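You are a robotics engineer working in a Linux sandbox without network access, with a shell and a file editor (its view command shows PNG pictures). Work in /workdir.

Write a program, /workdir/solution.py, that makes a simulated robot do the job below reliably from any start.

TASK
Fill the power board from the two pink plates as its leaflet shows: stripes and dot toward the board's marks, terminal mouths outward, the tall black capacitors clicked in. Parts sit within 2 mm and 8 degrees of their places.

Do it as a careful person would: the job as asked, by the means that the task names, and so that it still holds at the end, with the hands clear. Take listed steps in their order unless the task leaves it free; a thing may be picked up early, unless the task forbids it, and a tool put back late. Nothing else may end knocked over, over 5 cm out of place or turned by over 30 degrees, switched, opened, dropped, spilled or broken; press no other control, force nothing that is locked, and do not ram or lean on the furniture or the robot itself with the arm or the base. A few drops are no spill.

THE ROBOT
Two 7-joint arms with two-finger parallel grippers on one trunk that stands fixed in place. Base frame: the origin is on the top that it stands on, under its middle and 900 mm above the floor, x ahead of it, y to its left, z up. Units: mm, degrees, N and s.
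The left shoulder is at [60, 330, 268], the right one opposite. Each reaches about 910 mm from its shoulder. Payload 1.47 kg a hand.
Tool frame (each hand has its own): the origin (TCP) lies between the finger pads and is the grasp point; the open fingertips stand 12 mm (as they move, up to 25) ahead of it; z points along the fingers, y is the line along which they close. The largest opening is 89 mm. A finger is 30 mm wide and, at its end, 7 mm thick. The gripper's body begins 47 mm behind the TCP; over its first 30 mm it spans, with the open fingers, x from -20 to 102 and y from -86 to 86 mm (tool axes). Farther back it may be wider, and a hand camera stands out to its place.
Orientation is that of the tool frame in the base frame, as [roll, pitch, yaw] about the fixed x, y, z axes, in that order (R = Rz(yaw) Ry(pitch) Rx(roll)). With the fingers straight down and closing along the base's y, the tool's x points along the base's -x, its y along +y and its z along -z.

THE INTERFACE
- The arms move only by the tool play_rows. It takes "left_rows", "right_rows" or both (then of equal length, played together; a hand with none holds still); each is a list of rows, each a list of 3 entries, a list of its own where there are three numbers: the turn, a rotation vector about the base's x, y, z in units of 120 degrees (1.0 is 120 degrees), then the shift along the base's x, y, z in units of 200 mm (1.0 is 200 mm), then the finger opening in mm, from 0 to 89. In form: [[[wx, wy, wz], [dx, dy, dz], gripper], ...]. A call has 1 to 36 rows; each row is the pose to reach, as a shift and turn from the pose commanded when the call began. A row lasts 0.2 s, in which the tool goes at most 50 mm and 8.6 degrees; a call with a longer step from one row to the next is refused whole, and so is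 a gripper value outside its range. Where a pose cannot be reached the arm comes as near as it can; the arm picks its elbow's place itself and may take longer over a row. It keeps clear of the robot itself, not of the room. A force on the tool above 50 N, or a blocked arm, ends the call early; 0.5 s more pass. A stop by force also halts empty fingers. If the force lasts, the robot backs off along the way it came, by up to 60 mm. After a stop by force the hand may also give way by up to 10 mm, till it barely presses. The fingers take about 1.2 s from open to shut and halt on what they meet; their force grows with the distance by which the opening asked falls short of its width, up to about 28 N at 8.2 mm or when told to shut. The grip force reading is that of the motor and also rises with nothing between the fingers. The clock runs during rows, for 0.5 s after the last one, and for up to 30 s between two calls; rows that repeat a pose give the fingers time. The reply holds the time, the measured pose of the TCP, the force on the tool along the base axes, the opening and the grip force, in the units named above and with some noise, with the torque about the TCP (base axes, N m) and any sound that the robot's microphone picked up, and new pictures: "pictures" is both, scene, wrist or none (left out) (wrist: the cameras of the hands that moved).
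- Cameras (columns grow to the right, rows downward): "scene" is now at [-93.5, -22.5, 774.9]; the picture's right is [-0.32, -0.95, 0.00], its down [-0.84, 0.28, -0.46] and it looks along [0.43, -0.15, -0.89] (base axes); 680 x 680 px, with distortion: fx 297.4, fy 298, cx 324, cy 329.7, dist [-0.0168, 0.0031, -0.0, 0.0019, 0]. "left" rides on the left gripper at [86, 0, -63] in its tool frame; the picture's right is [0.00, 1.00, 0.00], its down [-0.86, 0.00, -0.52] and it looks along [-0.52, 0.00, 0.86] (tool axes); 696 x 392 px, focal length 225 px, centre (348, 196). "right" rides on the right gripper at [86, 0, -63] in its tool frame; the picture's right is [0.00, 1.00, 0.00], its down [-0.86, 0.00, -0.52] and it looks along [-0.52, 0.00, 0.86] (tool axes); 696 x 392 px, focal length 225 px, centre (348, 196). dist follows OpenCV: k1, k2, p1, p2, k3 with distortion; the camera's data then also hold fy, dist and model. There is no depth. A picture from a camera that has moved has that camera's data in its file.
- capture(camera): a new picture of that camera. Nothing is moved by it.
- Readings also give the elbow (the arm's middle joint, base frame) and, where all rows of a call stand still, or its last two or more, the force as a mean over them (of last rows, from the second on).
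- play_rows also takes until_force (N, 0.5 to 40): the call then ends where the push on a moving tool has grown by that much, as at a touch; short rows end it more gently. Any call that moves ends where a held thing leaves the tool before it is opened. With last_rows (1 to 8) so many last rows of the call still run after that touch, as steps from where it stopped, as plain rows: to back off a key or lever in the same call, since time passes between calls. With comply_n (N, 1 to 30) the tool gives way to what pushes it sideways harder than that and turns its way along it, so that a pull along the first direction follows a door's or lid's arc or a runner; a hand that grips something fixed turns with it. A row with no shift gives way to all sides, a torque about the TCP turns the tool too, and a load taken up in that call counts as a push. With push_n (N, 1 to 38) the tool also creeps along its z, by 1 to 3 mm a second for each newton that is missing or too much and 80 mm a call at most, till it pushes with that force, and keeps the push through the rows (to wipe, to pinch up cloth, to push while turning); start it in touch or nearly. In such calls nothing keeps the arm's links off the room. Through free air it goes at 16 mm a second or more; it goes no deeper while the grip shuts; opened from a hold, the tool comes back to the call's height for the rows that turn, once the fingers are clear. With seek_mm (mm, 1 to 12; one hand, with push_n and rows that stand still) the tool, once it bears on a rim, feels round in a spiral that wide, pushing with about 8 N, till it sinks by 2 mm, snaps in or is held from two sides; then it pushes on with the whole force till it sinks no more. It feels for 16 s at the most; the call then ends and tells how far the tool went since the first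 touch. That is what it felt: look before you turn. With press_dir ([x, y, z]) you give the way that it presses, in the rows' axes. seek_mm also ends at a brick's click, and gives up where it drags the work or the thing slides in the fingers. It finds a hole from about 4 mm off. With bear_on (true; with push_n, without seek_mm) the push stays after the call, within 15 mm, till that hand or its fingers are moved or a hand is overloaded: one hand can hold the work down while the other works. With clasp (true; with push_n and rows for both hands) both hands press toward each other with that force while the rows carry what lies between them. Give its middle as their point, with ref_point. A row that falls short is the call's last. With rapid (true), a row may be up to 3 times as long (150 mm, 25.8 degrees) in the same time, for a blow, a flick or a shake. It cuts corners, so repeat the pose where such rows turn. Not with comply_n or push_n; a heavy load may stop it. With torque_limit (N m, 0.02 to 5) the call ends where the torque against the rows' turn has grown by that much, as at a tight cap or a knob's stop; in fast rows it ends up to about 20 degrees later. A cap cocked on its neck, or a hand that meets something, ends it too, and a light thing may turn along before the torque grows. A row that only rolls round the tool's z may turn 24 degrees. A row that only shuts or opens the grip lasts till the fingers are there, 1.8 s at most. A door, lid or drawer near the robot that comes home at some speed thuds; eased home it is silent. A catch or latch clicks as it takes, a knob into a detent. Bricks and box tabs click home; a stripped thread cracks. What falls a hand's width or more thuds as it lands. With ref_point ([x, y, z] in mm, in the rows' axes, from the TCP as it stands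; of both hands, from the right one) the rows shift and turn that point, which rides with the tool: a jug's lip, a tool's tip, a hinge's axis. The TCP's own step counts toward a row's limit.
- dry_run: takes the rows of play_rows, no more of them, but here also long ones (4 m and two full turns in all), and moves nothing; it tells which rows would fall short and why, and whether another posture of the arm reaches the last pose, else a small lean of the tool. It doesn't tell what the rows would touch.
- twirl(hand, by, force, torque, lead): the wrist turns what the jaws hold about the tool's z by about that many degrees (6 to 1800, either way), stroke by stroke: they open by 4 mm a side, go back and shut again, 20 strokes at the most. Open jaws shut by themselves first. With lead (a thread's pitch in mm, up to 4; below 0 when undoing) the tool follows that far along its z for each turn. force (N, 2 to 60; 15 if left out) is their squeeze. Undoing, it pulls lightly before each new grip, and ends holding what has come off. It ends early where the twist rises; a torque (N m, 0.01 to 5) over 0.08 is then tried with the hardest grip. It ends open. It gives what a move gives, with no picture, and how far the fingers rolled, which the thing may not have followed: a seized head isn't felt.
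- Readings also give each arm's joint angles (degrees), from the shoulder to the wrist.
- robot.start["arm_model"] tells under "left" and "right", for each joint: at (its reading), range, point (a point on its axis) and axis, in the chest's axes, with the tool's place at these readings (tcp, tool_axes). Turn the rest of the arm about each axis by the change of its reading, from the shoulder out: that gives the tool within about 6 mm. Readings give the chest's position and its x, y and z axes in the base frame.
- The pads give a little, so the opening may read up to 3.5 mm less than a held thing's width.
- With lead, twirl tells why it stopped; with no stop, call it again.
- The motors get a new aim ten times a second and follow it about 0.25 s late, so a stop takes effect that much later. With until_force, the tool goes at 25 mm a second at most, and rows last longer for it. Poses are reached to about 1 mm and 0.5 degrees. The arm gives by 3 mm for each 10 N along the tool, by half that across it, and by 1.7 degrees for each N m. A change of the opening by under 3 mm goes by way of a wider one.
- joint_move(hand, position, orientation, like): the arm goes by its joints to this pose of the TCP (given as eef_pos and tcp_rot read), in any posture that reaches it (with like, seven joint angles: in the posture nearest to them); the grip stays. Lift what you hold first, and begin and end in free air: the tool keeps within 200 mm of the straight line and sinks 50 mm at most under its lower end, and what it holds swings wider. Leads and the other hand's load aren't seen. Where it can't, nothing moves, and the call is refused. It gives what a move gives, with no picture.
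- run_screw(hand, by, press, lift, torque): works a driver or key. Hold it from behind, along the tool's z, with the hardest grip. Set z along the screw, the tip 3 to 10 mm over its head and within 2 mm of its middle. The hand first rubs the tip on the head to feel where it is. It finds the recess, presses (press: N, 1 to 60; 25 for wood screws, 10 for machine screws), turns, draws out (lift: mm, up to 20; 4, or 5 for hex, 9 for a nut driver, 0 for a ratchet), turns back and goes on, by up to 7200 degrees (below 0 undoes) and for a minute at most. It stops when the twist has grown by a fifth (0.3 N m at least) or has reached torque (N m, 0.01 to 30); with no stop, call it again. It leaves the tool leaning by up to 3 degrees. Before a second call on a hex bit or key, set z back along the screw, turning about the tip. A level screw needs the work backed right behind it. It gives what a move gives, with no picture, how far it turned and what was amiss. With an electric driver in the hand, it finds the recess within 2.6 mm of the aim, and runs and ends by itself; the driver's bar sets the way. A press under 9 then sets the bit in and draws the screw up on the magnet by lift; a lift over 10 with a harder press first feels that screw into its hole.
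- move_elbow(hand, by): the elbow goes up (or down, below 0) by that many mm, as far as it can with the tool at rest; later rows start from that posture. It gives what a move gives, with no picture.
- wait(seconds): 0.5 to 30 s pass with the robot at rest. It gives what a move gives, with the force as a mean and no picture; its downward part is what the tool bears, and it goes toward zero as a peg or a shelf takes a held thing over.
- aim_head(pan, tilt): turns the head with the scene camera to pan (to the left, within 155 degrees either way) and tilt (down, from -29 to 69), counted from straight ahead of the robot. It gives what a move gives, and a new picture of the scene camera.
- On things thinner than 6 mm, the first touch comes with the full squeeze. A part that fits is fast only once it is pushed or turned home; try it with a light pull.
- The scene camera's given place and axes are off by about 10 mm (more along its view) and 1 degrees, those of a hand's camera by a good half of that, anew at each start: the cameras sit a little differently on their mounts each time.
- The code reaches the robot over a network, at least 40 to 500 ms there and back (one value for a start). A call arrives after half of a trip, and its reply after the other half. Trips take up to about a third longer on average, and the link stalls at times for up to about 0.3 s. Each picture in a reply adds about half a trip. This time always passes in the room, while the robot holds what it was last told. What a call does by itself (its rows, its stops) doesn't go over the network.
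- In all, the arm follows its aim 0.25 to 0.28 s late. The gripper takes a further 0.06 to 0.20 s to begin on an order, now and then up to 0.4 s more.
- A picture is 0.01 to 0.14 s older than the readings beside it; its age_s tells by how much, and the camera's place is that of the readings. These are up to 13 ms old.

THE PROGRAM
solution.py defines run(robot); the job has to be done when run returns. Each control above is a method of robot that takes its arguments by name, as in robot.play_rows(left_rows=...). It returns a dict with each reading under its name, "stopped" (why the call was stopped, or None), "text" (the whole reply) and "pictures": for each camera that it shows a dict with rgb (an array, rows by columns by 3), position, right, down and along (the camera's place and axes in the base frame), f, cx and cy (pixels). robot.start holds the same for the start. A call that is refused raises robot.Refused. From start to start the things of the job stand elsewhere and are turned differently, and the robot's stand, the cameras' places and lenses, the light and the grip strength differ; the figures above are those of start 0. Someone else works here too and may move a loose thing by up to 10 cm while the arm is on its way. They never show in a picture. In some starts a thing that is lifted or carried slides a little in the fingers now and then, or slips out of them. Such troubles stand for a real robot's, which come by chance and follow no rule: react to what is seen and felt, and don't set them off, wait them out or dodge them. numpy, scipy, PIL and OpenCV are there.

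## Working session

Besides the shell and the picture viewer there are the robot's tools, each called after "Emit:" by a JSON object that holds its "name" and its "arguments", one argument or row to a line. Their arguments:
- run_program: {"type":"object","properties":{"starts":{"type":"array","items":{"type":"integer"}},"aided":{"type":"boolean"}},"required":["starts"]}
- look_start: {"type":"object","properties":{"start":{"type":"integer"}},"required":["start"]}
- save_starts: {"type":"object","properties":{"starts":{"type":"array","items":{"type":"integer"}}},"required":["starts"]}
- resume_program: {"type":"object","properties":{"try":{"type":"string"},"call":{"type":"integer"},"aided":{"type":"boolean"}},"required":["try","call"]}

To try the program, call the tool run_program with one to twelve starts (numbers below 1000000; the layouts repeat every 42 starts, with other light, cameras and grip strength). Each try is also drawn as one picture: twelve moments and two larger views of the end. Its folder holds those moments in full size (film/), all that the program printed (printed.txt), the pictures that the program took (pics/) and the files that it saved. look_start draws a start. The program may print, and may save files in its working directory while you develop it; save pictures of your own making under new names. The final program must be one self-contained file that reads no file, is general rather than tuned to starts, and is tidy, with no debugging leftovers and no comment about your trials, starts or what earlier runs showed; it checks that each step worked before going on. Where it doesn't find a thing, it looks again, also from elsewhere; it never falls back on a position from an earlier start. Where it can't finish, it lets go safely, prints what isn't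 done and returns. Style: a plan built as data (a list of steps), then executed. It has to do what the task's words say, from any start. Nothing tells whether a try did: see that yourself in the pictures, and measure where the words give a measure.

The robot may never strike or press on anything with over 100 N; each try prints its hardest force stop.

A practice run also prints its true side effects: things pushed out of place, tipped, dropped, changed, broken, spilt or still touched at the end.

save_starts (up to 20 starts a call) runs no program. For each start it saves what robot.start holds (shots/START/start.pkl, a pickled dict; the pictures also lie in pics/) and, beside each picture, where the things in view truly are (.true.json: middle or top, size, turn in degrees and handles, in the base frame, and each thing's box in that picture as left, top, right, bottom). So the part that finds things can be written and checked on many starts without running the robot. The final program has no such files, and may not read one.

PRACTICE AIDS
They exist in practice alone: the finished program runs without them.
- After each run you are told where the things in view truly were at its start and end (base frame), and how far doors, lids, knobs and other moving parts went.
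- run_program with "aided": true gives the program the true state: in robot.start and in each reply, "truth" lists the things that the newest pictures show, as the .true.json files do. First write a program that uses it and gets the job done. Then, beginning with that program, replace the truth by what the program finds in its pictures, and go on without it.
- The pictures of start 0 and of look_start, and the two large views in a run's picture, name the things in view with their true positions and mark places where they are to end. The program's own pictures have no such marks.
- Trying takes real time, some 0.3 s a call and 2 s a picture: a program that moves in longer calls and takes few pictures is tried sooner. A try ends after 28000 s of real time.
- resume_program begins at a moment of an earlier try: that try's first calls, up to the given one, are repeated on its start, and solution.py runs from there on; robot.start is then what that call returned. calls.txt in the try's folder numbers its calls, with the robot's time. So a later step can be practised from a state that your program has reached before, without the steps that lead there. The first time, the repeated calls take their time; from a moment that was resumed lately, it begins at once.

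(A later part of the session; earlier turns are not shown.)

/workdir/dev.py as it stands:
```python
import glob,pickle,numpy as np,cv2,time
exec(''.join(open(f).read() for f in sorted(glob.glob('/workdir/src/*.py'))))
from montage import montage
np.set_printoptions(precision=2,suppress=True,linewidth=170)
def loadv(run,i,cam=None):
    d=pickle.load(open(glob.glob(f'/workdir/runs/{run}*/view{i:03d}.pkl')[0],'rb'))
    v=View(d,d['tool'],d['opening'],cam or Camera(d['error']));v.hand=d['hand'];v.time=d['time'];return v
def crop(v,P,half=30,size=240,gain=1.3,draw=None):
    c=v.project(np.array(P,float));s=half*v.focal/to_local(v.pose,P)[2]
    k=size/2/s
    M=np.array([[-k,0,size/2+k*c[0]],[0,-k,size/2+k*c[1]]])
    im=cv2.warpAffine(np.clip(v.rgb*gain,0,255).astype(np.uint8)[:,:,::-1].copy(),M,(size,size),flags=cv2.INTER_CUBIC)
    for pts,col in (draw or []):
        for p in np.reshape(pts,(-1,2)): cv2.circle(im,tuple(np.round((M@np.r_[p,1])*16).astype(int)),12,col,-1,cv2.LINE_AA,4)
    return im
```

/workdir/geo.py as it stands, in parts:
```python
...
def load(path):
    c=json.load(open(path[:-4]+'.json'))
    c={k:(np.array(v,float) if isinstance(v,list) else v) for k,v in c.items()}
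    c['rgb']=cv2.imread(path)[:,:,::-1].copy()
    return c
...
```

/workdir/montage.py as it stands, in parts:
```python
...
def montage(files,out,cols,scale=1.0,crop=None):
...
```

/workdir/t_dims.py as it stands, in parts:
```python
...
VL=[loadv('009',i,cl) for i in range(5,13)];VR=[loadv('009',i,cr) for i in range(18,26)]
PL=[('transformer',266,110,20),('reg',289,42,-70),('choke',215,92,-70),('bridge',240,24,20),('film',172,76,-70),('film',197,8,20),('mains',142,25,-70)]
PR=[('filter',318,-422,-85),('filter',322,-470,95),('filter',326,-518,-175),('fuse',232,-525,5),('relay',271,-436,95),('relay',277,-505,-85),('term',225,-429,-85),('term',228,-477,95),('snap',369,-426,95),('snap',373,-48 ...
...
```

```bash
cd /workdir && cat src/a_head.py src/b_kin.py src/c_view.py
```

```text
"""Fill the power board from the two pink plates in the order of its leaflet.

Lengths are in mm, angles in degrees, forces in N. A pose is a pair (position, rotation matrix).
"""
from dataclasses import dataclass, field
from functools import lru_cache
from itertools import product

import cv2
import numpy as np
from scipy.optimize import least_squares
from scipy.spatial.transform import Rotation

X, Y, Z = np.eye(3)


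class Trouble(Exception):
    """A step did not work."""


# ---------------------------------------------------------------- geometry

def rot_z(angle):
    c, s = np.cos(np.radians(angle)), np.sin(np.radians(angle))
    return np.array([[c, -s, 0], [s, c, 0], [0, 0, 1]])


def rot_y(angle):
    c, s = np.cos(np.radians(angle)), np.sin(np.radians(angle))
    return np.array([[c, 0, s], [0, 1, 0], [-s, 0, c]])


def rot_vec(vector):
    return cv2.Rodrigues(np.radians(np.asarray(vector, float)))[0]


def turn_between(first, second):
    """The rotation vector that takes the first orientation to the second."""
    return Rotation.from_matrix(second @ first.T).as_rotvec(degrees=True)


def wrap(angle):
    return (np.asarray(angle) + 180) % 360 - 180


def yaw_of(rotation):
    return np.degrees(np.arctan2(rotation[1, 0], rotation[0, 0]))


def compose(outer, inner):
    return outer[0] + outer[1] @ inner[0], outer[1] @ inner[1]


def invert(pose):
    return -pose[1].T @ pose[0], pose[1].T


def shifted(pose, shift):
    return pose[0] + shift, pose[1]


def to_world(pose, points):
    return np.asarray(points) @ pose[1].T + pose[0]


def to_local(pose, points):
    return (np.asarray(points) - pose[0]) @ pose[1]


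def flat_pose(x, y, z, yaw):
    return np.array([x, y, z], float), rot_z(yaw)


def pointing_down(heading, lean=0.0):
    """Tool orientation whose camera looks toward `heading`; lean > 0 lowers the camera's side."""
    return rot_z(heading) @ rot_y(-lean) @ np.diag([-1.0, 1.0, -1.0])


def length(vector):
    return float(np.linalg.norm(vector))


# ---------------------------------------------------------------- the arms' kinematics

SHOULDER = {"left": np.array([60.0, 330.0, 268.0]), "right": np.array([60.0, -330.0, 268.0])}
JOINT_SIGN = {"left": np.array([-1, 1, -1, 1, -1, 1, -1]), "right": np.ones(7)}
JOINT_LOW = np.array([-175, -116, -175, -3, -175, -95, -175.0])
JOINT_HIGH = np.array([175, 118, 175, 181, 175, 178, 175.0])
UPPER_ARM = np.array([52.5, 0, 293])
FOREARM = np.array([-77.5, 0, 342.5])
WRIST_TO_TCP = np.array([-76, 0, 246.7])
# The right arm works close to its own base, which it reaches only with the wrist turned over.
WRIST_ROLL = {"left": 0.0, "right": -158.0}


def arm_frames(hand, joints):
    """Poses of the shoulder, upper arm, forearm, wrist and tool."""
    q = np.asarray(joints) * JOINT_SIGN[hand]
    shoulder = SHOULDER[hand], rot_z(q[0])
    upper = SHOULDER[hand], shoulder[1] @ rot_y(q[1]) @ rot_z(q[2])
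    fore = to_world(upper, UPPER_ARM), upper[1] @ rot_y(q[3])
    wrist = to_world(fore, FOREARM), fore[1] @ rot_z(q[4]) @ rot_y(q[5])
    return shoulder, upper, fore, wrist, (to_world(wrist, WRIST_TO_TCP), wrist[1] @ rot_z(q[6] + 180))


def tool_pose(hand, joints):
    return arm_frames(hand, joints)[-1]


def solve_joints(hand, pose, last_joint):
    """All joint angles within the ranges that reach the pose with the last joint as given."""
    sign = JOINT_SIGN[hand]
    wrist = pose[1] @ rot_z(-180 - last_joint * sign[6])
    reach = wrist.T @ (pose[0] - SHOULDER[hand]) - WRIST_TO_TCP
    upper, fore = length(UPPER_ARM), length(FOREARM)
    bend = (reach @ reach - upper ** 2 - fore ** 2) / (2 * upper * fore)
    if abs(bend) > 1:
        return []
    q4 = np.degrees(np.arccos(bend) + np.arctan2(*UPPER_ARM[::2]) - np.arctan2(*FOREARM[::2]))
    span = rot_y(-q4) @ UPPER_ARM + FOREARM
    ratio = span[2] / np.hypot(*reach[::2])
    if abs(ratio) > 1:
        return []
    found = []
    for branch in (1, -1):
        q6 = np.degrees(branch * np.arccos(ratio) - np.arctan2(*reach[::2]))
        turned = rot_y(q6) @ reach
        q5 = np.degrees(np.arctan2(span[1], span[0]) - np.arctan2(turned[1], turned[0]))
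        arm = wrist @ rot_y(-q6) @ rot_z(-q5) @ rot_y(-q4)
        for side in (1, -1):
            q1, q2, q3 = np.degrees([np.arctan2(side * arm[1, 2], side * arm[0, 2]),
                                     side * np.arccos(np.clip(arm[2, 2], -1, 1)),
                                     np.arctan2(side * arm[2, 1], -side * arm[2, 0])])
            joints = wrap(np.array([q1, q2, q3, 0, q5, q6, 0]) * sign)
            joints[3], joints[6] = q4, last_joint
            if np.all(joints > JOINT_LOW + 2) and np.all(joints < JOINT_HIGH - 2):
                found.append(joints)
    return found


def postures(hand, pose, count=6):
    """The handiest postures for a tool pose, best first: elbow up, wrist as the arm likes it."""
    ranked = []
    for last_joint in np.arange(-164, 165, 4.0):
        for joints in solve_joints(hand, pose, last_joint):
            off = abs(joints[4] - WRIST_ROLL[hand])
            if off < 50 and abs(joints[2]) < 110 and abs(joints[0]) < 150:
                ranked.append((off + 0.15 * abs(joints[2]) + max(0, abs(joints[4]) - 165) * 3, joints))
    return [joints for _, joints in sorted(ranked, key=lambda item: item[0])[:count]]


def follow(hand, joints, pose):
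    """The posture that a short straight move from `joints` to the pose ends in, or None."""
    twist = turn_between(tool_pose(hand, joints)[1], pose[1]) @ pose[1][:, 2]
    middle = joints[6] + twist * JOINT_SIGN[hand][6]
    near = [q for step in range(-24, 25, 3) for q in solve_joints(hand, pose, middle + step)]
    best = min(near, key=lambda q: length(q - joints), default=None)
    return best if best is not None and np.abs(best - joints).max() < 60 else None


# ---------------------------------------------------------------- keeping clear of things

def box_points(x, y, z, spacing=14.0):
    """Points on the faces of a box given by three (low, high) ranges."""
    axes = [np.linspace(*ends, int(np.ceil((ends[1] - ends[0]) / spacing)) + 1) for ends in (x, y, z)]
    points = np.array(list(product(*axes)))
    ends = np.array([x, y, z])
    return points[np.any((points == ends[:, 0]) | (points == ends[:, 1]), axis=1)]


def fingertip_reach(opening):
    """How far the fingertips stand ahead of the TCP."""
    return float(np.interp(opening, [0, 15, 30, 45, 60, 75, 89], [24.8, 25.4, 25, 23.7, 21, 17, 12]))


def finger_boxes(opening):
    """Ranges in the tool frame that the two fingers fill, from their tips back."""
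    tip, gap = fingertip_reach(opening), opening / 2
    pieces = ((0, 7, 9, 0), (0, 14, 42, 9), (0, 28, 58, 42), (0, 51, 85, 58))
    return [((-15.5, 15.5), tuple(sorted((side * (gap + inner), side * (gap + outer)))), (tip - back, tip - front))
            for inner, outer, back, front in pieces for side in (1, -1)]


HAND_BODY = np.vstack([box_points((-22, 22), (-50, 50), (-80, -47)),
                       box_points((-37, 37), (-50, 50), (-160, -110)),
                       box_points((-59, -30), (-18, 18), (-127, -82)),
                       box_points((72, 100), (-18, 18), (-100, -55)),
                       box_points((100, 112), (-18, 18), (-100, -70))])


@lru_cache(maxsize=None)
def finger_points(opening):
    return np.vstack([box_points(*ranges, spacing=6.0 if k < 4 else 14.0)
                      for k, ranges in enumerate(finger_boxes(opening))])


def box_distance(points, ranges):
    ends = np.asarray(ranges, float)
    beyond = np.maximum(ends[:, 0] - points, points - ends[:, 1])
    return np.linalg.norm(np.maximum(beyond, 0), axis=-1) + np.minimum(beyond.max(axis=-1), 0)


def rod_distance(points, first, second, radius):
    axis = np.subtract(second, first)
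    share = np.clip((points - first) @ axis / (axis @ axis), 0, 1)
    return np.linalg.norm(points - first - share[:, None] * axis, axis=-1) - radius


# Keep-out zones of the work place: the shelf, its side wall, the bins under it, the leaflet, the head's mast.
FURNITURE = (((448, 900), (-52, 900), (136, 160)),
             ((448, 900), (-52, 10), (0, 232)),
             ((510, 900), (-52, 900), (0, 200)),
             ((-70, 102), (-30, 30), (60, 112)),
             ((-50, 75), (-60, 60), (0, 60)))
LEAFLET_FOOT, LEAFLET_LEAN = 445.0, np.radians(30)


def furniture_distance(points):
    leaflet = np.maximum((LEAFLET_FOOT - points[:, 0]) * np.cos(LEAFLET_LEAN) + points[:, 2] * np.sin(LEAFLET_LEAN),
                         np.maximum(points[:, 1] + 52, points[:, 2] - 270))
    mast = rod_distance(points, (10, 0, 0), (10, 0, 900), 38)
    return np.min([leaflet, mast] + [box_distance(points, ranges) for ranges in FURNITURE], axis=0)


def arm_clearance(hand, joints, opening, load=None):
    """The least distance of the hand, its load and the forearm from furniture and from the arm's own base."""
    shoulder, upper, fore, wrist, tool = arm_frames(hand, joints)
    local = [HAND_BODY, finger_points(round(opening))] + ([] if load is None else [load])
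    links = np.vstack([to_world(wrist, [(0, -15, 0), (0, 35, 0), (0, -35, 0), (-76, 0, 0), (-76, 0, 60)]),
                       to_world(fore, [(0, 0, 0), (-77.5, 0, 90), (-77.5, 0, 180), (-77.5, 0, 260)])])
    points = np.vstack([to_world(tool, np.vstack(local)), links])
    radii = np.r_[np.zeros(len(points) - len(links)), [52, 45, 45, 45, 40, 70, 52, 50, 50]]
    own = points[:-4]
    base = np.minimum(rod_distance(own, SHOULDER[hand] * [1, 1, 0], SHOULDER[hand], 52),
                      rod_distance(own, *to_world(shoulder, [(0, -45, 0), (0, 45, 0)]), 52))
    base = np.minimum(base, rod_distance(own, *to_world(upper, [(0, 0, 0), (0, 0, 200)]), 52))
    return min((furniture_distance(points) - radii).min(), (base - radii[:-4]).min())


def lowest_point(hand, joints, opening, load=None):
    local = [HAND_BODY, finger_points(round(opening))] + ([] if load is None else [load])
    return to_world(tool_pose(hand, joints), np.vstack(local))[:, 2].min()


TALLEST_THING = 62.0


def leg_is_free(hand, start, goal, opening, load):
    """Whether a move by the joints comes hardly nearer to anything than its ends are."""
    shares = np.linspace(0, 1, int(np.abs(goal - start).max() / 7) + 3)
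    path = [start + share * (goal - start) for share in shares]
    for measure, wanted in ((lowest_point, TALLEST_THING + 8), (arm_clearance, 15.0)):
        first, last = (min(wanted, measure(hand, q, opening, load) - 3) for q in (start, goal))
        for share, q in zip(shares[1:-1], path[1:-1]):
            if measure(hand, q, opening, load) < min(wanted, first + 40 * share, last + 40 * (1 - share)):
                return False
    return True


def raised(hand, joints, radius, height):
    """A posture with the tool straight down over open bench, in the direction where `joints` has it."""
    toward = (tool_pose(hand, joints)[0] - SHOULDER[hand]) * [1, 1, 0]
    place = SHOULDER[hand] * [1, 1, 0] + toward / length(toward) * radius + Z * height
    heading = np.degrees(np.arctan2(toward[1], toward[0])) + (180 if hand == "left" else 0)
    result = postures(hand, (place, pointing_down(heading)), 1)[0].copy()
    result[6] = joints[6]
    return result


def route(hand, start, goal, opening, load=None):
    """Postures to pass on a free way from one posture to another, or None."""
    if leg_is_free(hand, start, goal, opening, load):
        return [goal]
    for radius, height in ((300, 170), (260, 230), (360, 230), (300, 320)):
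        first, last = (raised(hand, q, radius, height) for q in (start, goal))
        for stops in ([first], [last], [(first + last) / 2], [first, last]):
            chain = [start] + stops + [goal]
            if all(leg_is_free(hand, a, b, opening, load) for a, b in zip(chain, chain[1:])):
                return chain[1:]
    return None


def split_leg(hand, start, goal):
    """Cut a move by the joints into pieces in which the tool stays near a straight line."""
    places = np.array([tool_pose(hand, start + share * (goal - start))[0] for share in np.linspace(0, 1, 7)])
    stray = rod_distance(places, places[0], places[-1] + 1e-3, 0).max()
    sink = min(places[0, 2], places[-1, 2]) - places[:, 2].min()
    if stray < 90 and sink < 20 and np.abs(goal - start)[:6].max() < 120:
        return [goal]
    middle = (start + goal) / 2
    return split_leg(hand, start, middle) + split_leg(hand, middle, goal)


# ---------------------------------------------------------------- pictures

CAMERA_MOUNT = np.array([86.0, 0, -63]), np.array([[0, 1, 0], [-0.8555, 0, -0.5178], [-0.5178, 0, 0.8555]]).T
MOUNT_DOUBT = np.array([6.0, 6.0, 6.0, 0.6, 0.6, 0.6])


@dataclass
class Camera:
    """A hand's camera, with the error of its mount as far as it has been learnt from the board."""
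    error: np.ndarray = field(default_factory=lambda: np.zeros(6))

    def mount(self):
        return compose(CAMERA_MOUNT, (self.error[:3], rot_vec(self.error[3:])))


class View:
    """One picture of a hand's camera and the tool pose at which it was taken."""

    def __init__(self, picture, tool, opening, camera):
        self.rgb = picture["rgb"].astype(np.float32)
        self.focal, self.centre = picture["f"], np.array([picture["cx"], picture["cy"]])
        self.tool, self.opening, self.camera = tool, opening, camera

    @property
    def pose(self):
        return compose(self.tool, self.camera.mount())

    def project(self, points):
        local = to_local(self.pose, points)
        return local[..., :2] / np.maximum(local[..., 2:], 1.0) * self.focal + self.centre

    def rays(self, pixels):
        flat = (np.asarray(pixels, float) - self.centre) / self.focal
        return np.concatenate([flat, np.ones(flat.shape[:-1] + (1,))], axis=-1) @ self.pose[1].T

    def on_level(self, pixels, height):
        origin, rays = self.pose[0], self.rays(pixels)
        return origin + rays * (height - origin[2]) / np.minimum(rays[..., 2:], -1e-3)

    def inside(self, pixels, margin=1):
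        return np.all((pixels >= margin) & (pixels <= np.array(self.rgb.shape[1::-1]) - 1 - margin), axis=-1)

    def sample(self, pixels):
        """Colours at a 2-D array of pixel positions."""
        pixels = pixels.astype(np.float32)
        return cv2.remap(self.rgb, pixels[..., 0], pixels[..., 1], cv2.INTER_CUBIC, borderMode=cv2.BORDER_REPLICATE)


def grid(half_x, half_y, step):
    """A level grid of points about the origin; columns run along x, rows along y."""
    xs, ys = (np.arange(-round(half / step), round(half / step) + 1) * step for half in (half_x, half_y))
    return np.stack(np.broadcast_arrays(xs[None, :], ys[:, None], 0.0), axis=-1)


def peak_offset(before, peak, after):
    return 0.5 * (before - after) / np.minimum(before + after - 2 * peak, -1e-6)
```

```bash
cd /workdir && cat src/d_parts.py src/e_board.py src/f_fit.py src/g_arm.py
```

```text
# ---------------------------------------------------------------- the parts

class Solid:
    """A convex prism: an outline drawn counter-clockwise, from `low` to `high` along the third axis of `frame`."""

    def __init__(self, outline, low, high, colour, frame=np.eye(3), crisp=True):
        outline, n = np.asarray(outline, float), len(outline)
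        sides = np.roll(outline, -1, axis=0) - outline
        outward = np.c_[sides[:, 1], -sides[:, 0], np.zeros(n)] / np.linalg.norm(sides, axis=1)[:, None]
        self.corners = np.vstack([np.c_[outline, np.full(n, level)] for level in (low, high)]) @ frame.T
        self.normals = np.vstack([outward, -Z, Z]) @ frame.T
        self.offsets = np.sum(self.normals * self.corners[[*range(n), 0, n]], axis=1)
        self.colour = colour
        # Rows of two corners and the two faces that meet between them.
        edges = [(n + k, n + (k + 1) % n, k, n + 1) for k in range(n)]
        if high - low > 0.5:
            edges += [(k, (k + 1) % n, k, n) for k in range(n)] + [(k, n + k, k, (k - 1) % n) for k in range(n)]
        self.edges = np.array(edges if crisp else [], int).reshape(-1, 4)

    def entry(self, origin, rays):
        """The multiple of each ray at which it enters the solid; infinite where it misses."""
        pace = rays @ self.normals.T
        reach = (self.offsets - self.normals @ origin) / np.where(np.abs(pace) < 1e-9, 1e-9, pace)
        enters = np.where(pace < 0, reach, -np.inf).max(axis=-1)
        leaves = np.where(pace >= 0, reach, np.inf).min(axis=-1)
        return np.where((enters < leaves) & (enters > 0), enters, np.inf)


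def rect(width, depth, u=0.0, v=0.0):
    return np.array([(-1, -1), (1, -1), (1, 1), (-1, 1)]) * (width / 2, depth / 2) + (u, v)


def arc(radius, angles):
    return radius * np.c_[np.cos(np.radians(angles)), np.sin(np.radians(angles))]


def disc(radius, u=0.0, v=0.0, sides=28):
    return arc(radius, np.arange(sides) * 360 / sides) + (u, v)


def mark(outline, level, colour, **options):
    return Solid(outline, level - 0.1, level + 0.05, colour, **options)


FRONT = np.array([X, Z, -Y]).T


def film_solids(width, depth, height):
    return [Solid(rect(width, depth), 0, height, "yellow")]


def bridge_solids(width, height, dot, dot_u, dot_v):
    return [Solid(rect(width, width), 0, height, "black"), mark(disc(dot, dot_u, dot_v, 12), height, "red"),
            mark(rect(14, 2.6, 0, 4), height, "grey", crisp=False)]


def terminal_solids(colour, ways, width, depth, height, screw, screw_v, mouth_width, mouth_height, mouth_z):
    solids = [Solid(rect(width, depth), 0, height, colour)]
    for u in (np.arange(ways) - (ways - 1) / 2) * 10:
        solids += [mark(disc(screw, u, screw_v, 12), height, "metal", crisp=colour != "grey"),
                   mark(rect(mouth_width, mouth_height, u, mouth_z), depth / 2, "black", frame=FRONT)]
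    return solids


def relay_solids(width, depth, height, bar_width, bar_depth, bar_u):
    return [Solid(rect(width, depth), 0, height, "orange"), mark(rect(bar_width, bar_depth, bar_u), height, "black")]


def fuse_solids(radius, shoulder, cap, height):
    return [Solid(disc(radius), 0, shoulder, "black"), Solid(disc(cap), shoulder, height, "brown"),
            mark(rect(9.6, 1.4), height, "black", crisp=False)]


def can_solids(colour, radius, height, lid, half_angle, proud):
    stripe = np.vstack([arc(radius + proud, np.linspace(-half_angle, half_angle, 5)),
                        arc(lid + 0.5, [half_angle, -half_angle])])
    return [Solid(disc(radius), 0, height, colour), Solid(stripe, 0, height + 0.1, "white"),
            mark(disc(lid), height + 0.1, "metal")]


def transformer_solids(width, depth, shoulder, top_width, top_depth, height, label_width, label_depth, label_v):
    return [Solid(rect(width, depth), 0, shoulder, "blue"), Solid(rect(top_width, top_depth), shoulder, height, "blue"),
            mark(rect(label_width, label_depth, 0, label_v), height, "white")]


def choke_solids(width, depth, foot, middle, ring, tube):
    solids = [Solid(rect(width, depth), 0, foot, "black")]
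    for angle in range(0, 360, 30):
        frame = rot_y(angle)
        wound = 30 < angle % 180 < 150
        along, across = middle * frame[2, 0], middle * frame[2, 2]
        piece = disc(tube + 0.6 * wound, 0, across + ring, 10)
        solids.append(Solid(piece, along - 3.6, along + 3.6, "copper" if wound else "yellow",
                            frame=frame @ np.array([Y, Z, X]).T, crisp=False))
    return solids


def regulator_solids(width, height, front, wall, back, chip_width, chip_depth, chip_low, chip_high):
    fins = [Solid(rect(1.3, back - wall, u, (back + wall) / 2), 0, height, "mirror", crisp=abs(u) > 15)
            for u in np.linspace(-1, 1, 7) * (width - 1.3) / 2]
    tops = [mark(fin.corners[:4, :2], height, "bright", crisp=False) for fin in fins]
    spine = rect(width, wall - front, 0, (wall + front) / 2)
    return fins + tops + [Solid(spine, 0, height, "mirror"), mark(spine, height, "bright", crisp=False),
                          Solid(rect(chip_width, chip_depth, 0, front - chip_depth / 2), chip_low, chip_high, "black")]


@dataclass
class Kind:
    """A kind of part. Its frame lies in the middle of its underside, turned as the board's frame when it is set."""
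    solids: list
    pins: list
    places: list


def pin_pair(half):
    return [(-half, 0), (half, 0)]


DIMS = {
    "film": (film_solids, (), [26.5, 11, 18]),
    "bridge": (bridge_solids, (), [19, 10, 2.7, -5, -5]),
    "term": (terminal_solids, ("green", 2), [20, 14, 18, 2.9, 1.2, 5.5, 6.5, 6.5]),
    "mains": (terminal_solids, ("grey", 3), [30, 14, 18, 2.9, 1.2, 5.5, 6.5, 6.5]),
    "relay": (relay_solids, (), [29, 13, 20, 3.5, 10.5, -10.5]),
    "fuse": (fuse_solids, (), [7, 18, 5.8, 25]),
    "filter": (can_solids, ("purple",), [8, 24, 5.9, 32, 0.3]),
    "snap": (can_solids, ("black",), [12.5, 39, 9.3, 32, 0.3]),
    "transformer": (transformer_solids, (), [44, 37, 22, 33, 28, 32, 28, 9, -6]),
    "choke": (choke_solids, (), [28, 18, 3, 16, 9.5, 4.5]),
    "reg": (regulator_solids, (), [35, 37, -7.5, -5, 7.5, 10, 4.5, 7, 16]),
}
def _s(k): return DIMS[k][0](*DIMS[k][1],*DIMS[k][2])
KINDS=dict(
 transformer=Kind(_s('transformer'),[(-7.5,12.5),(7.5,12.5),(-15,-12.5),(15,-12.5)],[(-76,52)]),snap=Kind(_s('snap'),pin_pair(5),[(-14,52),(30,52)]),reg=Kind(_s('reg'),pin_pair(12.7),[(82,52)]),
 choke=Kind(_s('choke'),list(product((-10,10),(-6,6))),[(-84,8)]),bridge=Kind(_s('bridge'),list(product((-6,6),(-6,6))),[(-42,8)]),filter=Kind(_s('filter'),pin_pair(3.75),[(-4,8),(29,8),(62,8)]),fuse=Kind(_s('fuse'),pin_pair(3.75),[(94,8)]),
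 film=Kind(_s('film'),pin_pair(11.25),[(-84,-28),(-40,-28)]),relay=Kind(_s('relay'),[(-11,3.75),(-11,-3.75),(10,0)],[(22,-28),(76,-28)]),mains=Kind(_s('mains'),pin_pair(10),[(-70,-64)]),term=Kind(_s('term'),pin_pair(5),[(22,-64),(76,-64)]))


# ---------------------------------------------------------------- finding the board

BOARD_HEIGHT = 19.0
PADS = np.array([(place[0] + u, place[1] + v, 0) for kind in KINDS.values() for place in kind.places for u, v in kind.pins])


def pad_template(step):
    """A solder pad: a dark hole in a bright ring."""
    radius = np.linalg.norm(grid(3.0, 3.0, step), axis=-1)
    ring = np.where(radius < 1.2, 0, np.where(radius < 2.4, 1, 0.3)).astype(np.float32)
    return cv2.GaussianBlur(ring, (0, 0), 0.4 / step)


def spot_board(view, height):
    """The rough pose of the board anywhere in the picture, by the pattern of its pads; or None."""
    step, template = 0.5, pad_template(0.5)
    points = grid(230, 260, step) + view.on_level(view.centre, height)
    pixels = view.project(points)
    grey = view.sample(pixels).mean(axis=2)
    match = cv2.matchTemplate(cv2.copyMakeBorder(grey, *[len(template) // 2] * 4, cv2.BORDER_REPLICATE),
                              template, cv2.TM_CCOEFF_NORMED)
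    peaks = (match == cv2.dilate(match, np.ones((9, 9)))) & (match > 0.68) & view.inside(pixels, 4)
    spots = points[peaks][np.argsort(-match[peaks])[:120], :2]
    if len(spots) < 6:
        return None
    best = (0, None, None)
    for yaw, scale in product(np.arange(0, 360, 1.5), (0.94, 0.97, 1.0, 1.03, 1.06)):
        middles = spots[:, None] - scale * (PADS @ rot_z(yaw).T)[None, :, :2]
        cells = np.floor((middles - middles.min(axis=(0, 1))) / 2.5).astype(int)
        votes = np.zeros(cells.max(axis=(0, 1)) + 2, np.float32)
        np.add.at(votes, (cells[..., 0], cells[..., 1]), 1)
        votes = votes[1:, 1:] + votes[:-1, 1:] + votes[1:, :-1] + votes[:-1, :-1]
        if votes.max() > best[0]:
            offset = cells - np.unravel_index(votes.argmax(), votes.shape)
            best = (votes.max(), yaw, np.nonzero(np.all((offset >= 0) & (offset <= 1), axis=-1)))
    count, yaw, (spot, pad) = best
    if count < max(6, 0.3 * min(len(spots), len(PADS))):
        return None
    seen = view.project(np.c_[spots[spot], np.full(len(spot), height)])
    middle = np.median(spots[spot] - (PADS[pad] @ rot_z(yaw).T)[:, :2], axis=0)
    fit = least_squares(lambda x: (view.project(to_world(flat_pose(*x), PADS[pad])) - seen).ravel(),
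                        [*middle, height, yaw], loss="soft_l1")
    return flat_pose(*fit.x)


def find_pads(view, board, search=2.0):
    """Which pads show near where the board's pose puts them, and at which pixels."""
    step, template = 0.2, pad_template(0.2)
    patch = grid(3.0 + search, 3.0 + search, step)
    found, pixels = [], []
    for index, pad in enumerate(PADS):
        where = view.project(to_world(board, pad + patch))
        if not view.inside(where).all():
            continue
        match = cv2.matchTemplate(view.sample(where).mean(axis=2), template, cv2.TM_CCOEFF_NORMED)
        row, col = np.unravel_index(match.argmax(), match.shape)
        if match[row, col] > 0.78 and 0 < min(row, col) and max(row, col) < len(match) - 1:
            fine = np.array([col + peak_offset(*match[row, col - 1:col + 2]),
                             row + peak_offset(*match[row - 1:row + 2, col])]) - len(match) // 2
            found.append(index)
            pixels.append(view.project(to_world(board, pad + np.r_[fine * step, 0])))
    return np.array(found, int), np.array(pixels).reshape(-1, 2)


def calibrate(camera, sightings, board):
    """Fit the camera's mount and the board's pose to (view, pad numbers, pixels); gives the pose and the misfit."""
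    def misfit(x):
        camera.error = x[4:]
        pose = flat_pose(*x[:4])
        seen = [(view.project(to_world(pose, PADS[pads])) - pixels).ravel() for view, pads, pixels in sightings]
        return np.concatenate(seen + [x[4:] / MOUNT_DOUBT * 0.5, [(x[2] - BOARD_HEIGHT) * 0.5]])

    fit = least_squares(misfit, np.r_[board[0], yaw_of(board[1]), camera.error], loss="soft_l1", f_scale=0.5)
    return flat_pose(*fit.x[:4]), float(np.std(misfit(fit.x)[:-7]))


def track_board(view, board):
    """The board's pose in this view, starting from a pose within 2 mm; None if too few pads agree."""
    pads, pixels = find_pads(view, board)
    if len(pads) < 2:
        return None
    start = np.r_[board[0], yaw_of(board[1])]

    def misfit(x):
        seen = (view.project(to_world(flat_pose(*x), PADS[pads])) - pixels).ravel()
        return np.r_[seen, (x - start) * [0.05, 0.05, 1.0, 1.0]]

    fit = least_squares(misfit, start, loss="soft_l1", f_scale=0.3)
    agree = np.linalg.norm(misfit(fit.x)[:-4].reshape(-1, 2), axis=1) < 0.7
    return flat_pose(*fit.x) if agree.sum() >= max(2, 0.6 * len(pads)) else None


# ---------------------------------------------------------------- measuring a part by its edges

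def finger_solids(opening):
    return [Solid(rect(x[1] - x[0], y[1] - y[0], np.mean(x), np.mean(y)), *z, "black")
            for x, y, z in finger_boxes(opening)]


def covered(view, points, others):
    """Which points the fingers or other parts, given as (solids, pose), hide from the camera."""
    hidden = np.zeros(len(points), bool)
    for solids, pose in [(finger_solids(view.opening), view.tool)] + list(others):
        eye = to_local(pose, view.pose[0])
        for solid in solids:
            hidden |= solid.entry(eye, to_local(pose, points) - eye) < 1
    return hidden


def edge_samples(view, solids, pose, others):
    """Points along a part's visible edges, in its own frame, and the edges' directions there."""
    eye = to_local(pose, view.pose[0])
    spacing = 1.5 * length(eye) / view.focal
    points, directions, index = [], [], []
    for si,solid in enumerate(solids):
        facing = solid.normals @ eye > solid.offsets
        for first, second, one, other in solid.edges:
            crease = solid.normals[one] @ solid.normals[other] < 0.7
            if facing[one] != facing[other] or (crease and facing[one]):
                way = solid.corners[second] - solid.corners[first]
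                count = max(1, int(length(way) / spacing))
                shares = ((np.arange(count) + 0.5) / count)[slice(1, -1) if count > 3 else slice(None)]
                points += list(solid.corners[first] + shares[:, None] * way)
                directions += [way / length(way)] * len(shares)
                index += [(si,first,second,s) for s in shares]
    points, directions = np.array(points), np.array(directions)
    rays = points - eye
    depth = np.min([solid.entry(eye, rays) for solid in solids], axis=0)
    shown = depth > 1 - 0.5 / np.linalg.norm(rays, axis=1)
    world = to_world(pose, points)
    shown &= view.inside(view.project(world), 6) & ~covered(view, world, others)
    return points[shown], directions[shown], np.array(index)[shown]


def match_edges(view, pose, points, directions, search):
    """For each edge point the nearest edge in the picture: its pixel, the normal, and whether there is one."""
    pixels = view.project(to_world(pose, points))
    along = view.project(to_world(pose, points + directions)) - pixels
    along /= np.maximum(np.linalg.norm(along, axis=1, keepdims=True), 1e-6)
    normals = along[:, ::-1] * (1, -1)
    steps = np.arange(-search - 0.75, search + 0.76, 0.25)
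    line = pixels[:, None] + steps[None, :, None] * normals[:, None]
    profile = sum(view.sample(line + side * along[:, None]) for side in (-1, 0, 1)) / 3
    change = np.linalg.norm(profile[:, 4:] - profile[:, :-4], axis=2)
    inner, steps = change[:, 1:-1], steps[3:-3]
    peaks = (inner >= change[:, :-2]) & (inner > change[:, 2:]) & (inner > 0.035 * view.rgb.mean())
    best = np.where(peaks, inner * np.exp(-(steps / search) ** 2), 0).argmax(axis=1)
    rows = np.arange(len(points))
    offset = steps[best] + 0.25 * peak_offset(*(change[rows, best + k] for k in range(3))).clip(-1, 1)
    return pixels + offset[:, None] * normals, normals, peaks[rows, best]


# ---------------------------------------------------------------- moving an arm

class Arm:
    """One arm: its latest readings, the pose last commanded, and its camera."""

    def __init__(self, robot, hand):
        self.robot, self.hand, self.camera = robot, hand, Camera()
        self.read(robot.start)
        self.aim, self.grip = self.pose, min(self.opening, 89.0)
        self.load = None

    def read(self, reply):
        def value(name):
            return np.array(reply[f"{self.hand}_{name}"], float)

        self.reply = reply
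        self.pose = value("eef_pos"), Rotation.from_euler("xyz", value("tcp_rot"), degrees=True).as_matrix()
        self.joints, self.opening = value("joint angles"), float(value("grip_width"))
        self.force = value("mean force" if f"{self.hand}_mean force" in reply else "wrist_force")

    def rows_to(self, pose, grip, step):
        shift, turn = pose[0] - self.aim[0], turn_between(self.aim[1], pose[1])
        count = int(np.clip(np.ceil(max(length(shift) / step, length(turn) / 6)), 1, 30))
        return [[(turn * k / count / 120).tolist(), (shift * k / count / 200).tolist(), float(grip)]
                for k in range(1, count + 1)]

    def move(self, pose=None, grip=None, step=20.0, rest=0, **options):
        """Go straight to the pose, `step` mm a row, and rest there for some rows; gives why it stopped, or None."""
        pose, self.grip = self.aim if pose is None else pose, self.grip if grip is None else grip
        rows = self.rows_to(pose, self.grip, step)
        self.read(self.robot.play_rows(**{f"{self.hand}_rows": rows + rows[-1:] * rest}, **options))
        stopped, way = self.reply["stopped"], pose[0] - self.aim[0]
        if stopped and "row's line" in stopped:
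            self.aim = self.aim[0] + way * ((self.pose[0] - self.aim[0]) @ way) / (way @ way), pose[1]
        elif stopped or "measured one" in self.reply["text"]:
            self.aim = self.pose
        else:
            self.aim = pose
        return stopped

    def glide(self, pose, **options):
        """A straight move through free air that has to arrive."""
        stopped = self.move(pose, **options)
        if stopped or length(self.pose[0] - pose[0]) > 6:
            raise Trouble(f"the {self.hand} arm did not arrive ({stopped or 'it fell short'})")

    def rest(self, seconds=0.5):
        self.read(self.robot.wait(seconds=seconds))

    def travel(self, pose, choices=None):
        """Go to the pose by the joints, on a way that is clear of the furniture and the parts."""
        for goal in choices or postures(self.hand, pose):
            if arm_clearance(self.hand, goal, self.opening, self.load) < 2:
                continue
            stops = route(self.hand, self.joints, goal, self.opening, self.load)
            try:
                if stops is not None:
                    return self.pass_through(stops)
            except self.robot.Refused:
                continue
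        raise Trouble(f"the {self.hand} arm has no free way to {np.round(pose[0])}")

    def pass_through(self, stops):
        for stop in stops:
            for joints in split_leg(self.hand, self.joints, stop):
                pose = tool_pose(self.hand, joints)
                angles = Rotation.from_matrix(pose[1]).as_euler("xyz", degrees=True)
                self.read(self.robot.joint_move(hand=self.hand, position=pose[0].tolist(),
                                                orientation=angles.tolist(), like=joints.tolist()))
                self.aim = self.pose if self.reply["stopped"] else pose
                if self.reply["stopped"]:
                    raise Trouble(f"the {self.hand} arm was stopped on its way ({self.reply['stopped']})")

    def look(self):
        picture = self.robot.capture(camera=self.hand)["pictures"][self.hand]
        return View(picture, self.pose, self.opening, self.camera)

    def look_at(self, target, distance, heading, lean):
        """Take a picture with the target in the middle of it."""
        rotation = pointing_down(heading, lean)
        self.travel((target - rotation @ (CAMERA_MOUNT[0] + CAMERA_MOUNT[1][:, 2] * distance), rotation))
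        return self.look()
```

View /workdir/start0/pics/000_scene.png

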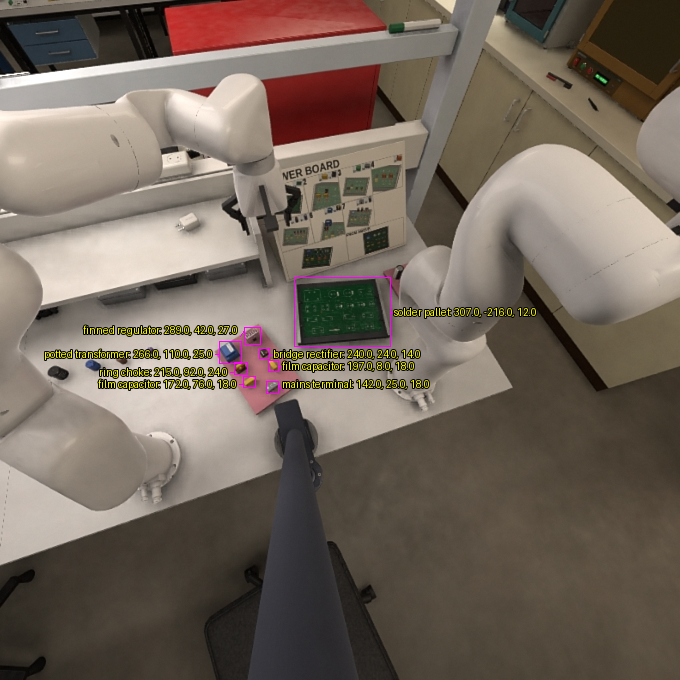

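```bash
cd /workdir && cat t_dims.py montage.py; ls runs runs/009_start0 v; python -c "
import pickle
d=pickle.load(open('shots/0/start.pkl','rb'));print(d.keys())
import json,glob
for f in glob.glob('shots/0/pics/*.true.json'):
    print(f)
    for t in json.load(open(f)): print(t)
"
```

```text
from dev import *
import sys
def cal(run,idx):
    cam=Camera();S=[]
    for i in idx:
        v=loadv(run,i,cam);b=spot_board(v,19);S.append((v,*find_pads(v,b)))
    board,m=calibrate(cam,S,b);print(board[0],yaw_of(board[1]),cam.error,m);return cam
import os
if os.path.exists('cams009.pkl'): e=pickle.load(open('cams009.pkl','rb'));cl,cr=Camera(e[0]),Camera(e[1])
else: cl,cr=cal('009',range(5)),cal('009',range(13,18));pickle.dump((cl.error,cr.error),open('cams009.pkl','wb'))
VL=[loadv('009',i,cl) for i in range(5,13)];VR=[loadv('009',i,cr) for i in range(18,26)]
PL=[('transformer',266,110,20),('reg',289,42,-70),('choke',215,92,-70),('bridge',240,24,20),('film',172,76,-70),('film',197,8,20),('mains',142,25,-70)]
PR=[('filter',318,-422,-85),('filter',322,-470,95),('filter',326,-518,-175),('fuse',232,-525,5),('relay',271,-436,95),('relay',277,-505,-85),('term',225,-429,-85),('term',228,-477,95),('snap',369,-426,95),('snap',373,-486,5)]
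if __name__=='__main__':
  ims=[]
  for V,P in ((VL,PL),(VR,PR)):
    for n,(k,x,y,yaw) in enumerate(P):
        f,fix,d0=DIMS[k];d0=np.array(d0,float);p=np.r_[x,y,12,yaw,d0]
        others=[(KINDS[o[0]].solids,flat_pose(o[1],o[2],12,o[3])) for m,o in enumerate(P) if m!=n]
        for se in (3,2.5,2,1.5,1.5,1.2):
            S=f(*fix,*p[4:]);pose=flat_pose(*p[:4]);M=[]
            for v in V:
                pts,dr,ix=edge_samples(v,S,pose,others)
                if len(pts)<5: continue
                px,nr,ok=match_edges(v,pose,pts,dr,se);M.append((v,ix[ok],px[ok],nr[ok]))
            def res(p):
                S=f(*fix,*p[4:]);pose=flat_pose(*p[:4]);out=[]
                C=np.vstack([s.corners for s in S]);o=np.cumsum([0]+[len(s.corners) for s in S])
                for v,ix,px,nr in M:
                    a=C[o[ix[:,0].astype(int)]+ix[:,1].astype(int)];b=C[o[ix[:,0].astype(int)]+ix[:,2].astype(int)]
                    out.append(np.sum((v.project(to_world(pose,a+(b-a)*ix[:,3:]))-px)*nr,1))
                return np.concatenate(out+[(p[4:]-d0)*.3])
            p=least_squares(res,p,loss='cauchy',f_scale=.4,diff_step=1e-5).x
        r=res(p);print(k,p[:4],p[4:],'mad %.2f'%np.median(np.abs(r)))
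        if k in sys.argv[1:]:
            S=f(*fix,*p[4:]);pose=flat_pose(*p[:4])
            for v in V[:7]:
                pts,dr,ix=edge_samples(v,S,pose,others)
                ims.append(crop(v,pose[0]+Z*15,26,250,draw=[(v.project(to_world(pose,pts)),(0,255,0))]))
  if ims: montage(ims,'v/a.png',7)
import sys,cv2,numpy as np
def montage(files,out,cols,scale=1.0,crop=None):
    ims=[]
    for f in files:
        im=cv2.imread(f) if isinstance(f,str) else f
        if crop: im=im[crop[1]:crop[3],crop[0]:crop[2]]
        if scale!=1: im=cv2.resize(im,None,fx=scale,fy=scale,interpolation=cv2.INTER_CUBIC if scale>1 else cv2.INTER_AREA)
        ims.append(im)
    h=max(i.shape[0] for i in ims); w=max(i.shape[1] for i in ims)
    rows=(len(ims)+cols-1)//cols
    M=np.zeros((rows*h,cols*w,3),np.uint8)
    for k,i in enumerate(ims):
        M[k//cols*h:k//cols*h+i.shape[0],k%cols*w:k%cols*w+i.shape[1]]=i
    cv2.imwrite(out,M)
runs:
002_start1
005_start0
006_start0
007_start0
008_start0
009_start0

runs/009_start0:
calls.txt
film
film.png
pics
printed.txt
solution.py
view000.pkl
view001.pkl
view002.pkl
view003.pkl
view004.pkl
view005.pkl
view006.pkl
view007.pkl
view008.pkl
view009.pkl
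view010.pkl
view011.pkl
view012.pkl
view013.pkl
view014.pkl
view015.pkl
view016.pkl
view017.pkl
view018.pkl
view019.pkl
view020.pkl
view021.pkl
view022.pkl
view023.pkl
view024.pkl
view025.pkl
view026.pkl
view027.pkl
view028.pkl
view029.pkl
view030.pkl
view031.pkl

v:
a.png
b.png
dict_keys(['stopped', 'text', 'time', 'left_eef_pos', 'left_tcp_rot', 'left_wrist_force', 'left_moment', 'left_grip_width', 'left_finger_force', 'left_joint angles', 'left_elbow', 'right_eef_pos', 'right_tcp_rot', 'right_wrist_force', 'right_moment', 'right_grip_width', 'right_finger_force', 'right_joint angles', 'right_elbow', 'chest position', 'chest axes', 'head pan, tilt', 'pictures', 'arm_model'])
shots/0/pics/000_scene.true.json
time_s
things
shots/0/pics/000_right.true.json
time_s
things
shots/0/pics/000_left.true.json
time_s
things
```

```bash
cd /workdir && python -c "
from dev import *
ims=[loadv('009',i).rgb.astype(np.uint8)[:,:,::-1] for i in (0,5,6,13,18,19)]
montage(ims,'v/a.png',2)
import json
for t in json.load(open('shots/0/pics/000_scene.true.json'))['things']: print(t)
"
```

```text
{'name': 'solder pallet', 'centre': [307.0, -216.0, 12.0], 'size': [256.0, 196.0, 24.0], 'yaw': -102.0, 'tilt': 0, 'foot_top_z': [0.0, 24.0], 'box': [294, 277, 390, 346]}
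{'name': 'potted transformer', 'centre': [266.0, 110.0, 25.0], 'size': [44.0, 37.0, 38.0], 'yaw': 20.0, 'tilt': 0, 'foot_top_z': [6.0, 44.0], 'box': [219, 341, 241, 363]}
{'name': 'finned regulator', 'centre': [289.0, 42.0, 27.0], 'size': [35.0, 20.0, 44.0], 'yaw': -70.0, 'tilt': 0, 'foot_top_z': [6.0, 49.0], 'box': [244, 327, 260, 344]}
{'name': 'ring choke', 'centre': [215.0, 92.0, 24.0], 'size': [29.0, 18.0, 36.0], 'yaw': -70.0, 'tilt': 0, 'foot_top_z': [6.0, 42.0], 'box': [234, 362, 247, 374]}
{'name': 'bridge rectifier', 'centre': [240.0, 24.0, 14.0], 'size': [19.0, 19.0, 16.0], 'yaw': 20.0, 'tilt': 0, 'foot_top_z': [6.0, 22.0], 'box': [259, 348, 269, 358]}
{'name': 'film capacitor', 'centre': [172.0, 76.0, 18.0], 'size': [26.0, 11.0, 24.0], 'yaw': -70.0, 'tilt': 0, 'foot_top_z': [6.0, 30.0], 'box': [243, 376, 255, 387]}
{'name': 'film capacitor', 'centre': [197.0, 8.0, 18.0], 'size': [26.0, 11.0, 24.0], 'yaw': 20.0, 'tilt': 0, 'foot_top_z': [6.0, 30.0], 'box': [268, 360, 278, 371]}
{'name': 'mains terminal', 'centre': [142.0, 25.0, 18.0], 'size': [30.0, 14.0, 24.0], 'yaw': -70.0, 'tilt': 0, 'foot_top_z': [6.0, 30.0], 'box': [266, 381, 278, 393]}
{'name': 'filter capacitor', 'centre': [318.0, -422.0, 21.0], 'size': [16.0, 16.0, 30.0], 'yaw': -85.0, 'tilt': 0, 'foot_top_z': [6.0, 36.0]}
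{'name': 'filter capacitor', 'centre': [322.0, -470.0, 21.0], 'size': [16.0, 16.0, 30.0], 'yaw': 95.0, 'tilt': 0, 'foot_top_z': [6.0, 36.0]}
{'name': 'filter capacitor', 'centre': [326.0, -518.0, 21.0], 'size': [16.0, 16.0, 30.0], 'yaw': -175.0, 'tilt': 0, 'foot_top_z': [6.0, 36.0]}
{'name': 'upright fuse holder', 'centre': [232.0, -525.0, 21.0], 'size': [14.0, 14.0, 32.0], 'yaw': 5.0, 'tilt': 0, 'foot_top_z': [6.0, 37.0]}
{'name': 'output relay', 'centre': [271.0, -436.0, 19.0], 'size': [29.0, 13.0, 27.0], 'yaw': 95.0, 'tilt': 0, 'foot_top_z': [6.0, 32.0]}
{'name': 'output relay', 'centre': [277.0, -505.0, 19.0], 'size': [29.0, 13.0, 27.0], 'yaw': -85.0, 'tilt': 0, 'foot_top_z': [6.0, 32.0]}
{'name': 'output terminal', 'centre': [225.0, -429.0, 18.0], 'size': [20.0, 14.0, 24.0], 'yaw': -85.0, 'tilt': 0, 'foot_top_z': [6.0, 30.0]}
{'name': 'output terminal', 'centre': [228.0, -477.0, 18.0], 'size': [20.0, 14.0, 24.0], 'yaw': 95.0, 'tilt': 0, 'foot_top_z': [6.0, 30.0]}
```

View /workdir/v/a.png

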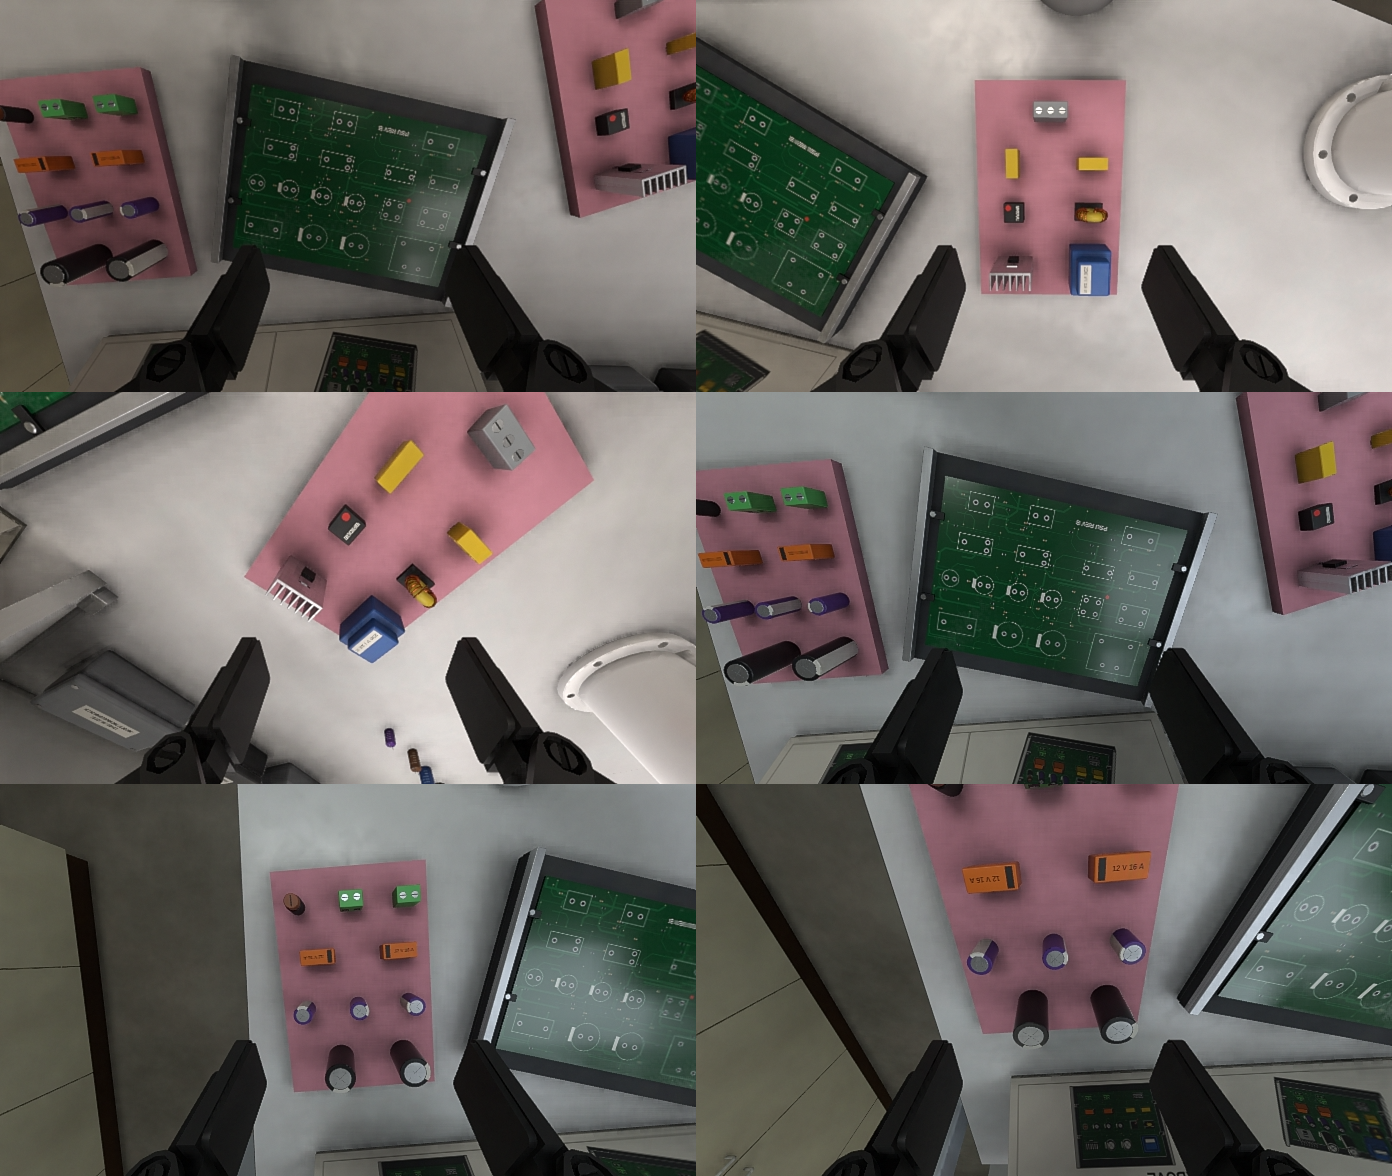

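```bash
cd /workdir && cat > t_a.py <<'E'
from t_dims import *
ims=[]
for V,(k,x,y,yaw) in ((VL,PL[1]),(VL,PL[2]),(VL,PL[6]),(VR,PR[3]),(VR,PR[6])):
    for v in V[1:7]: ims.append(crop(v,np.array([x,y,28.]),28 if k=='reg' else 22,260,gain=1.5))
montage(ims,'v/a.png',6)
E
python t_a.py
```

```text
(no output)
```

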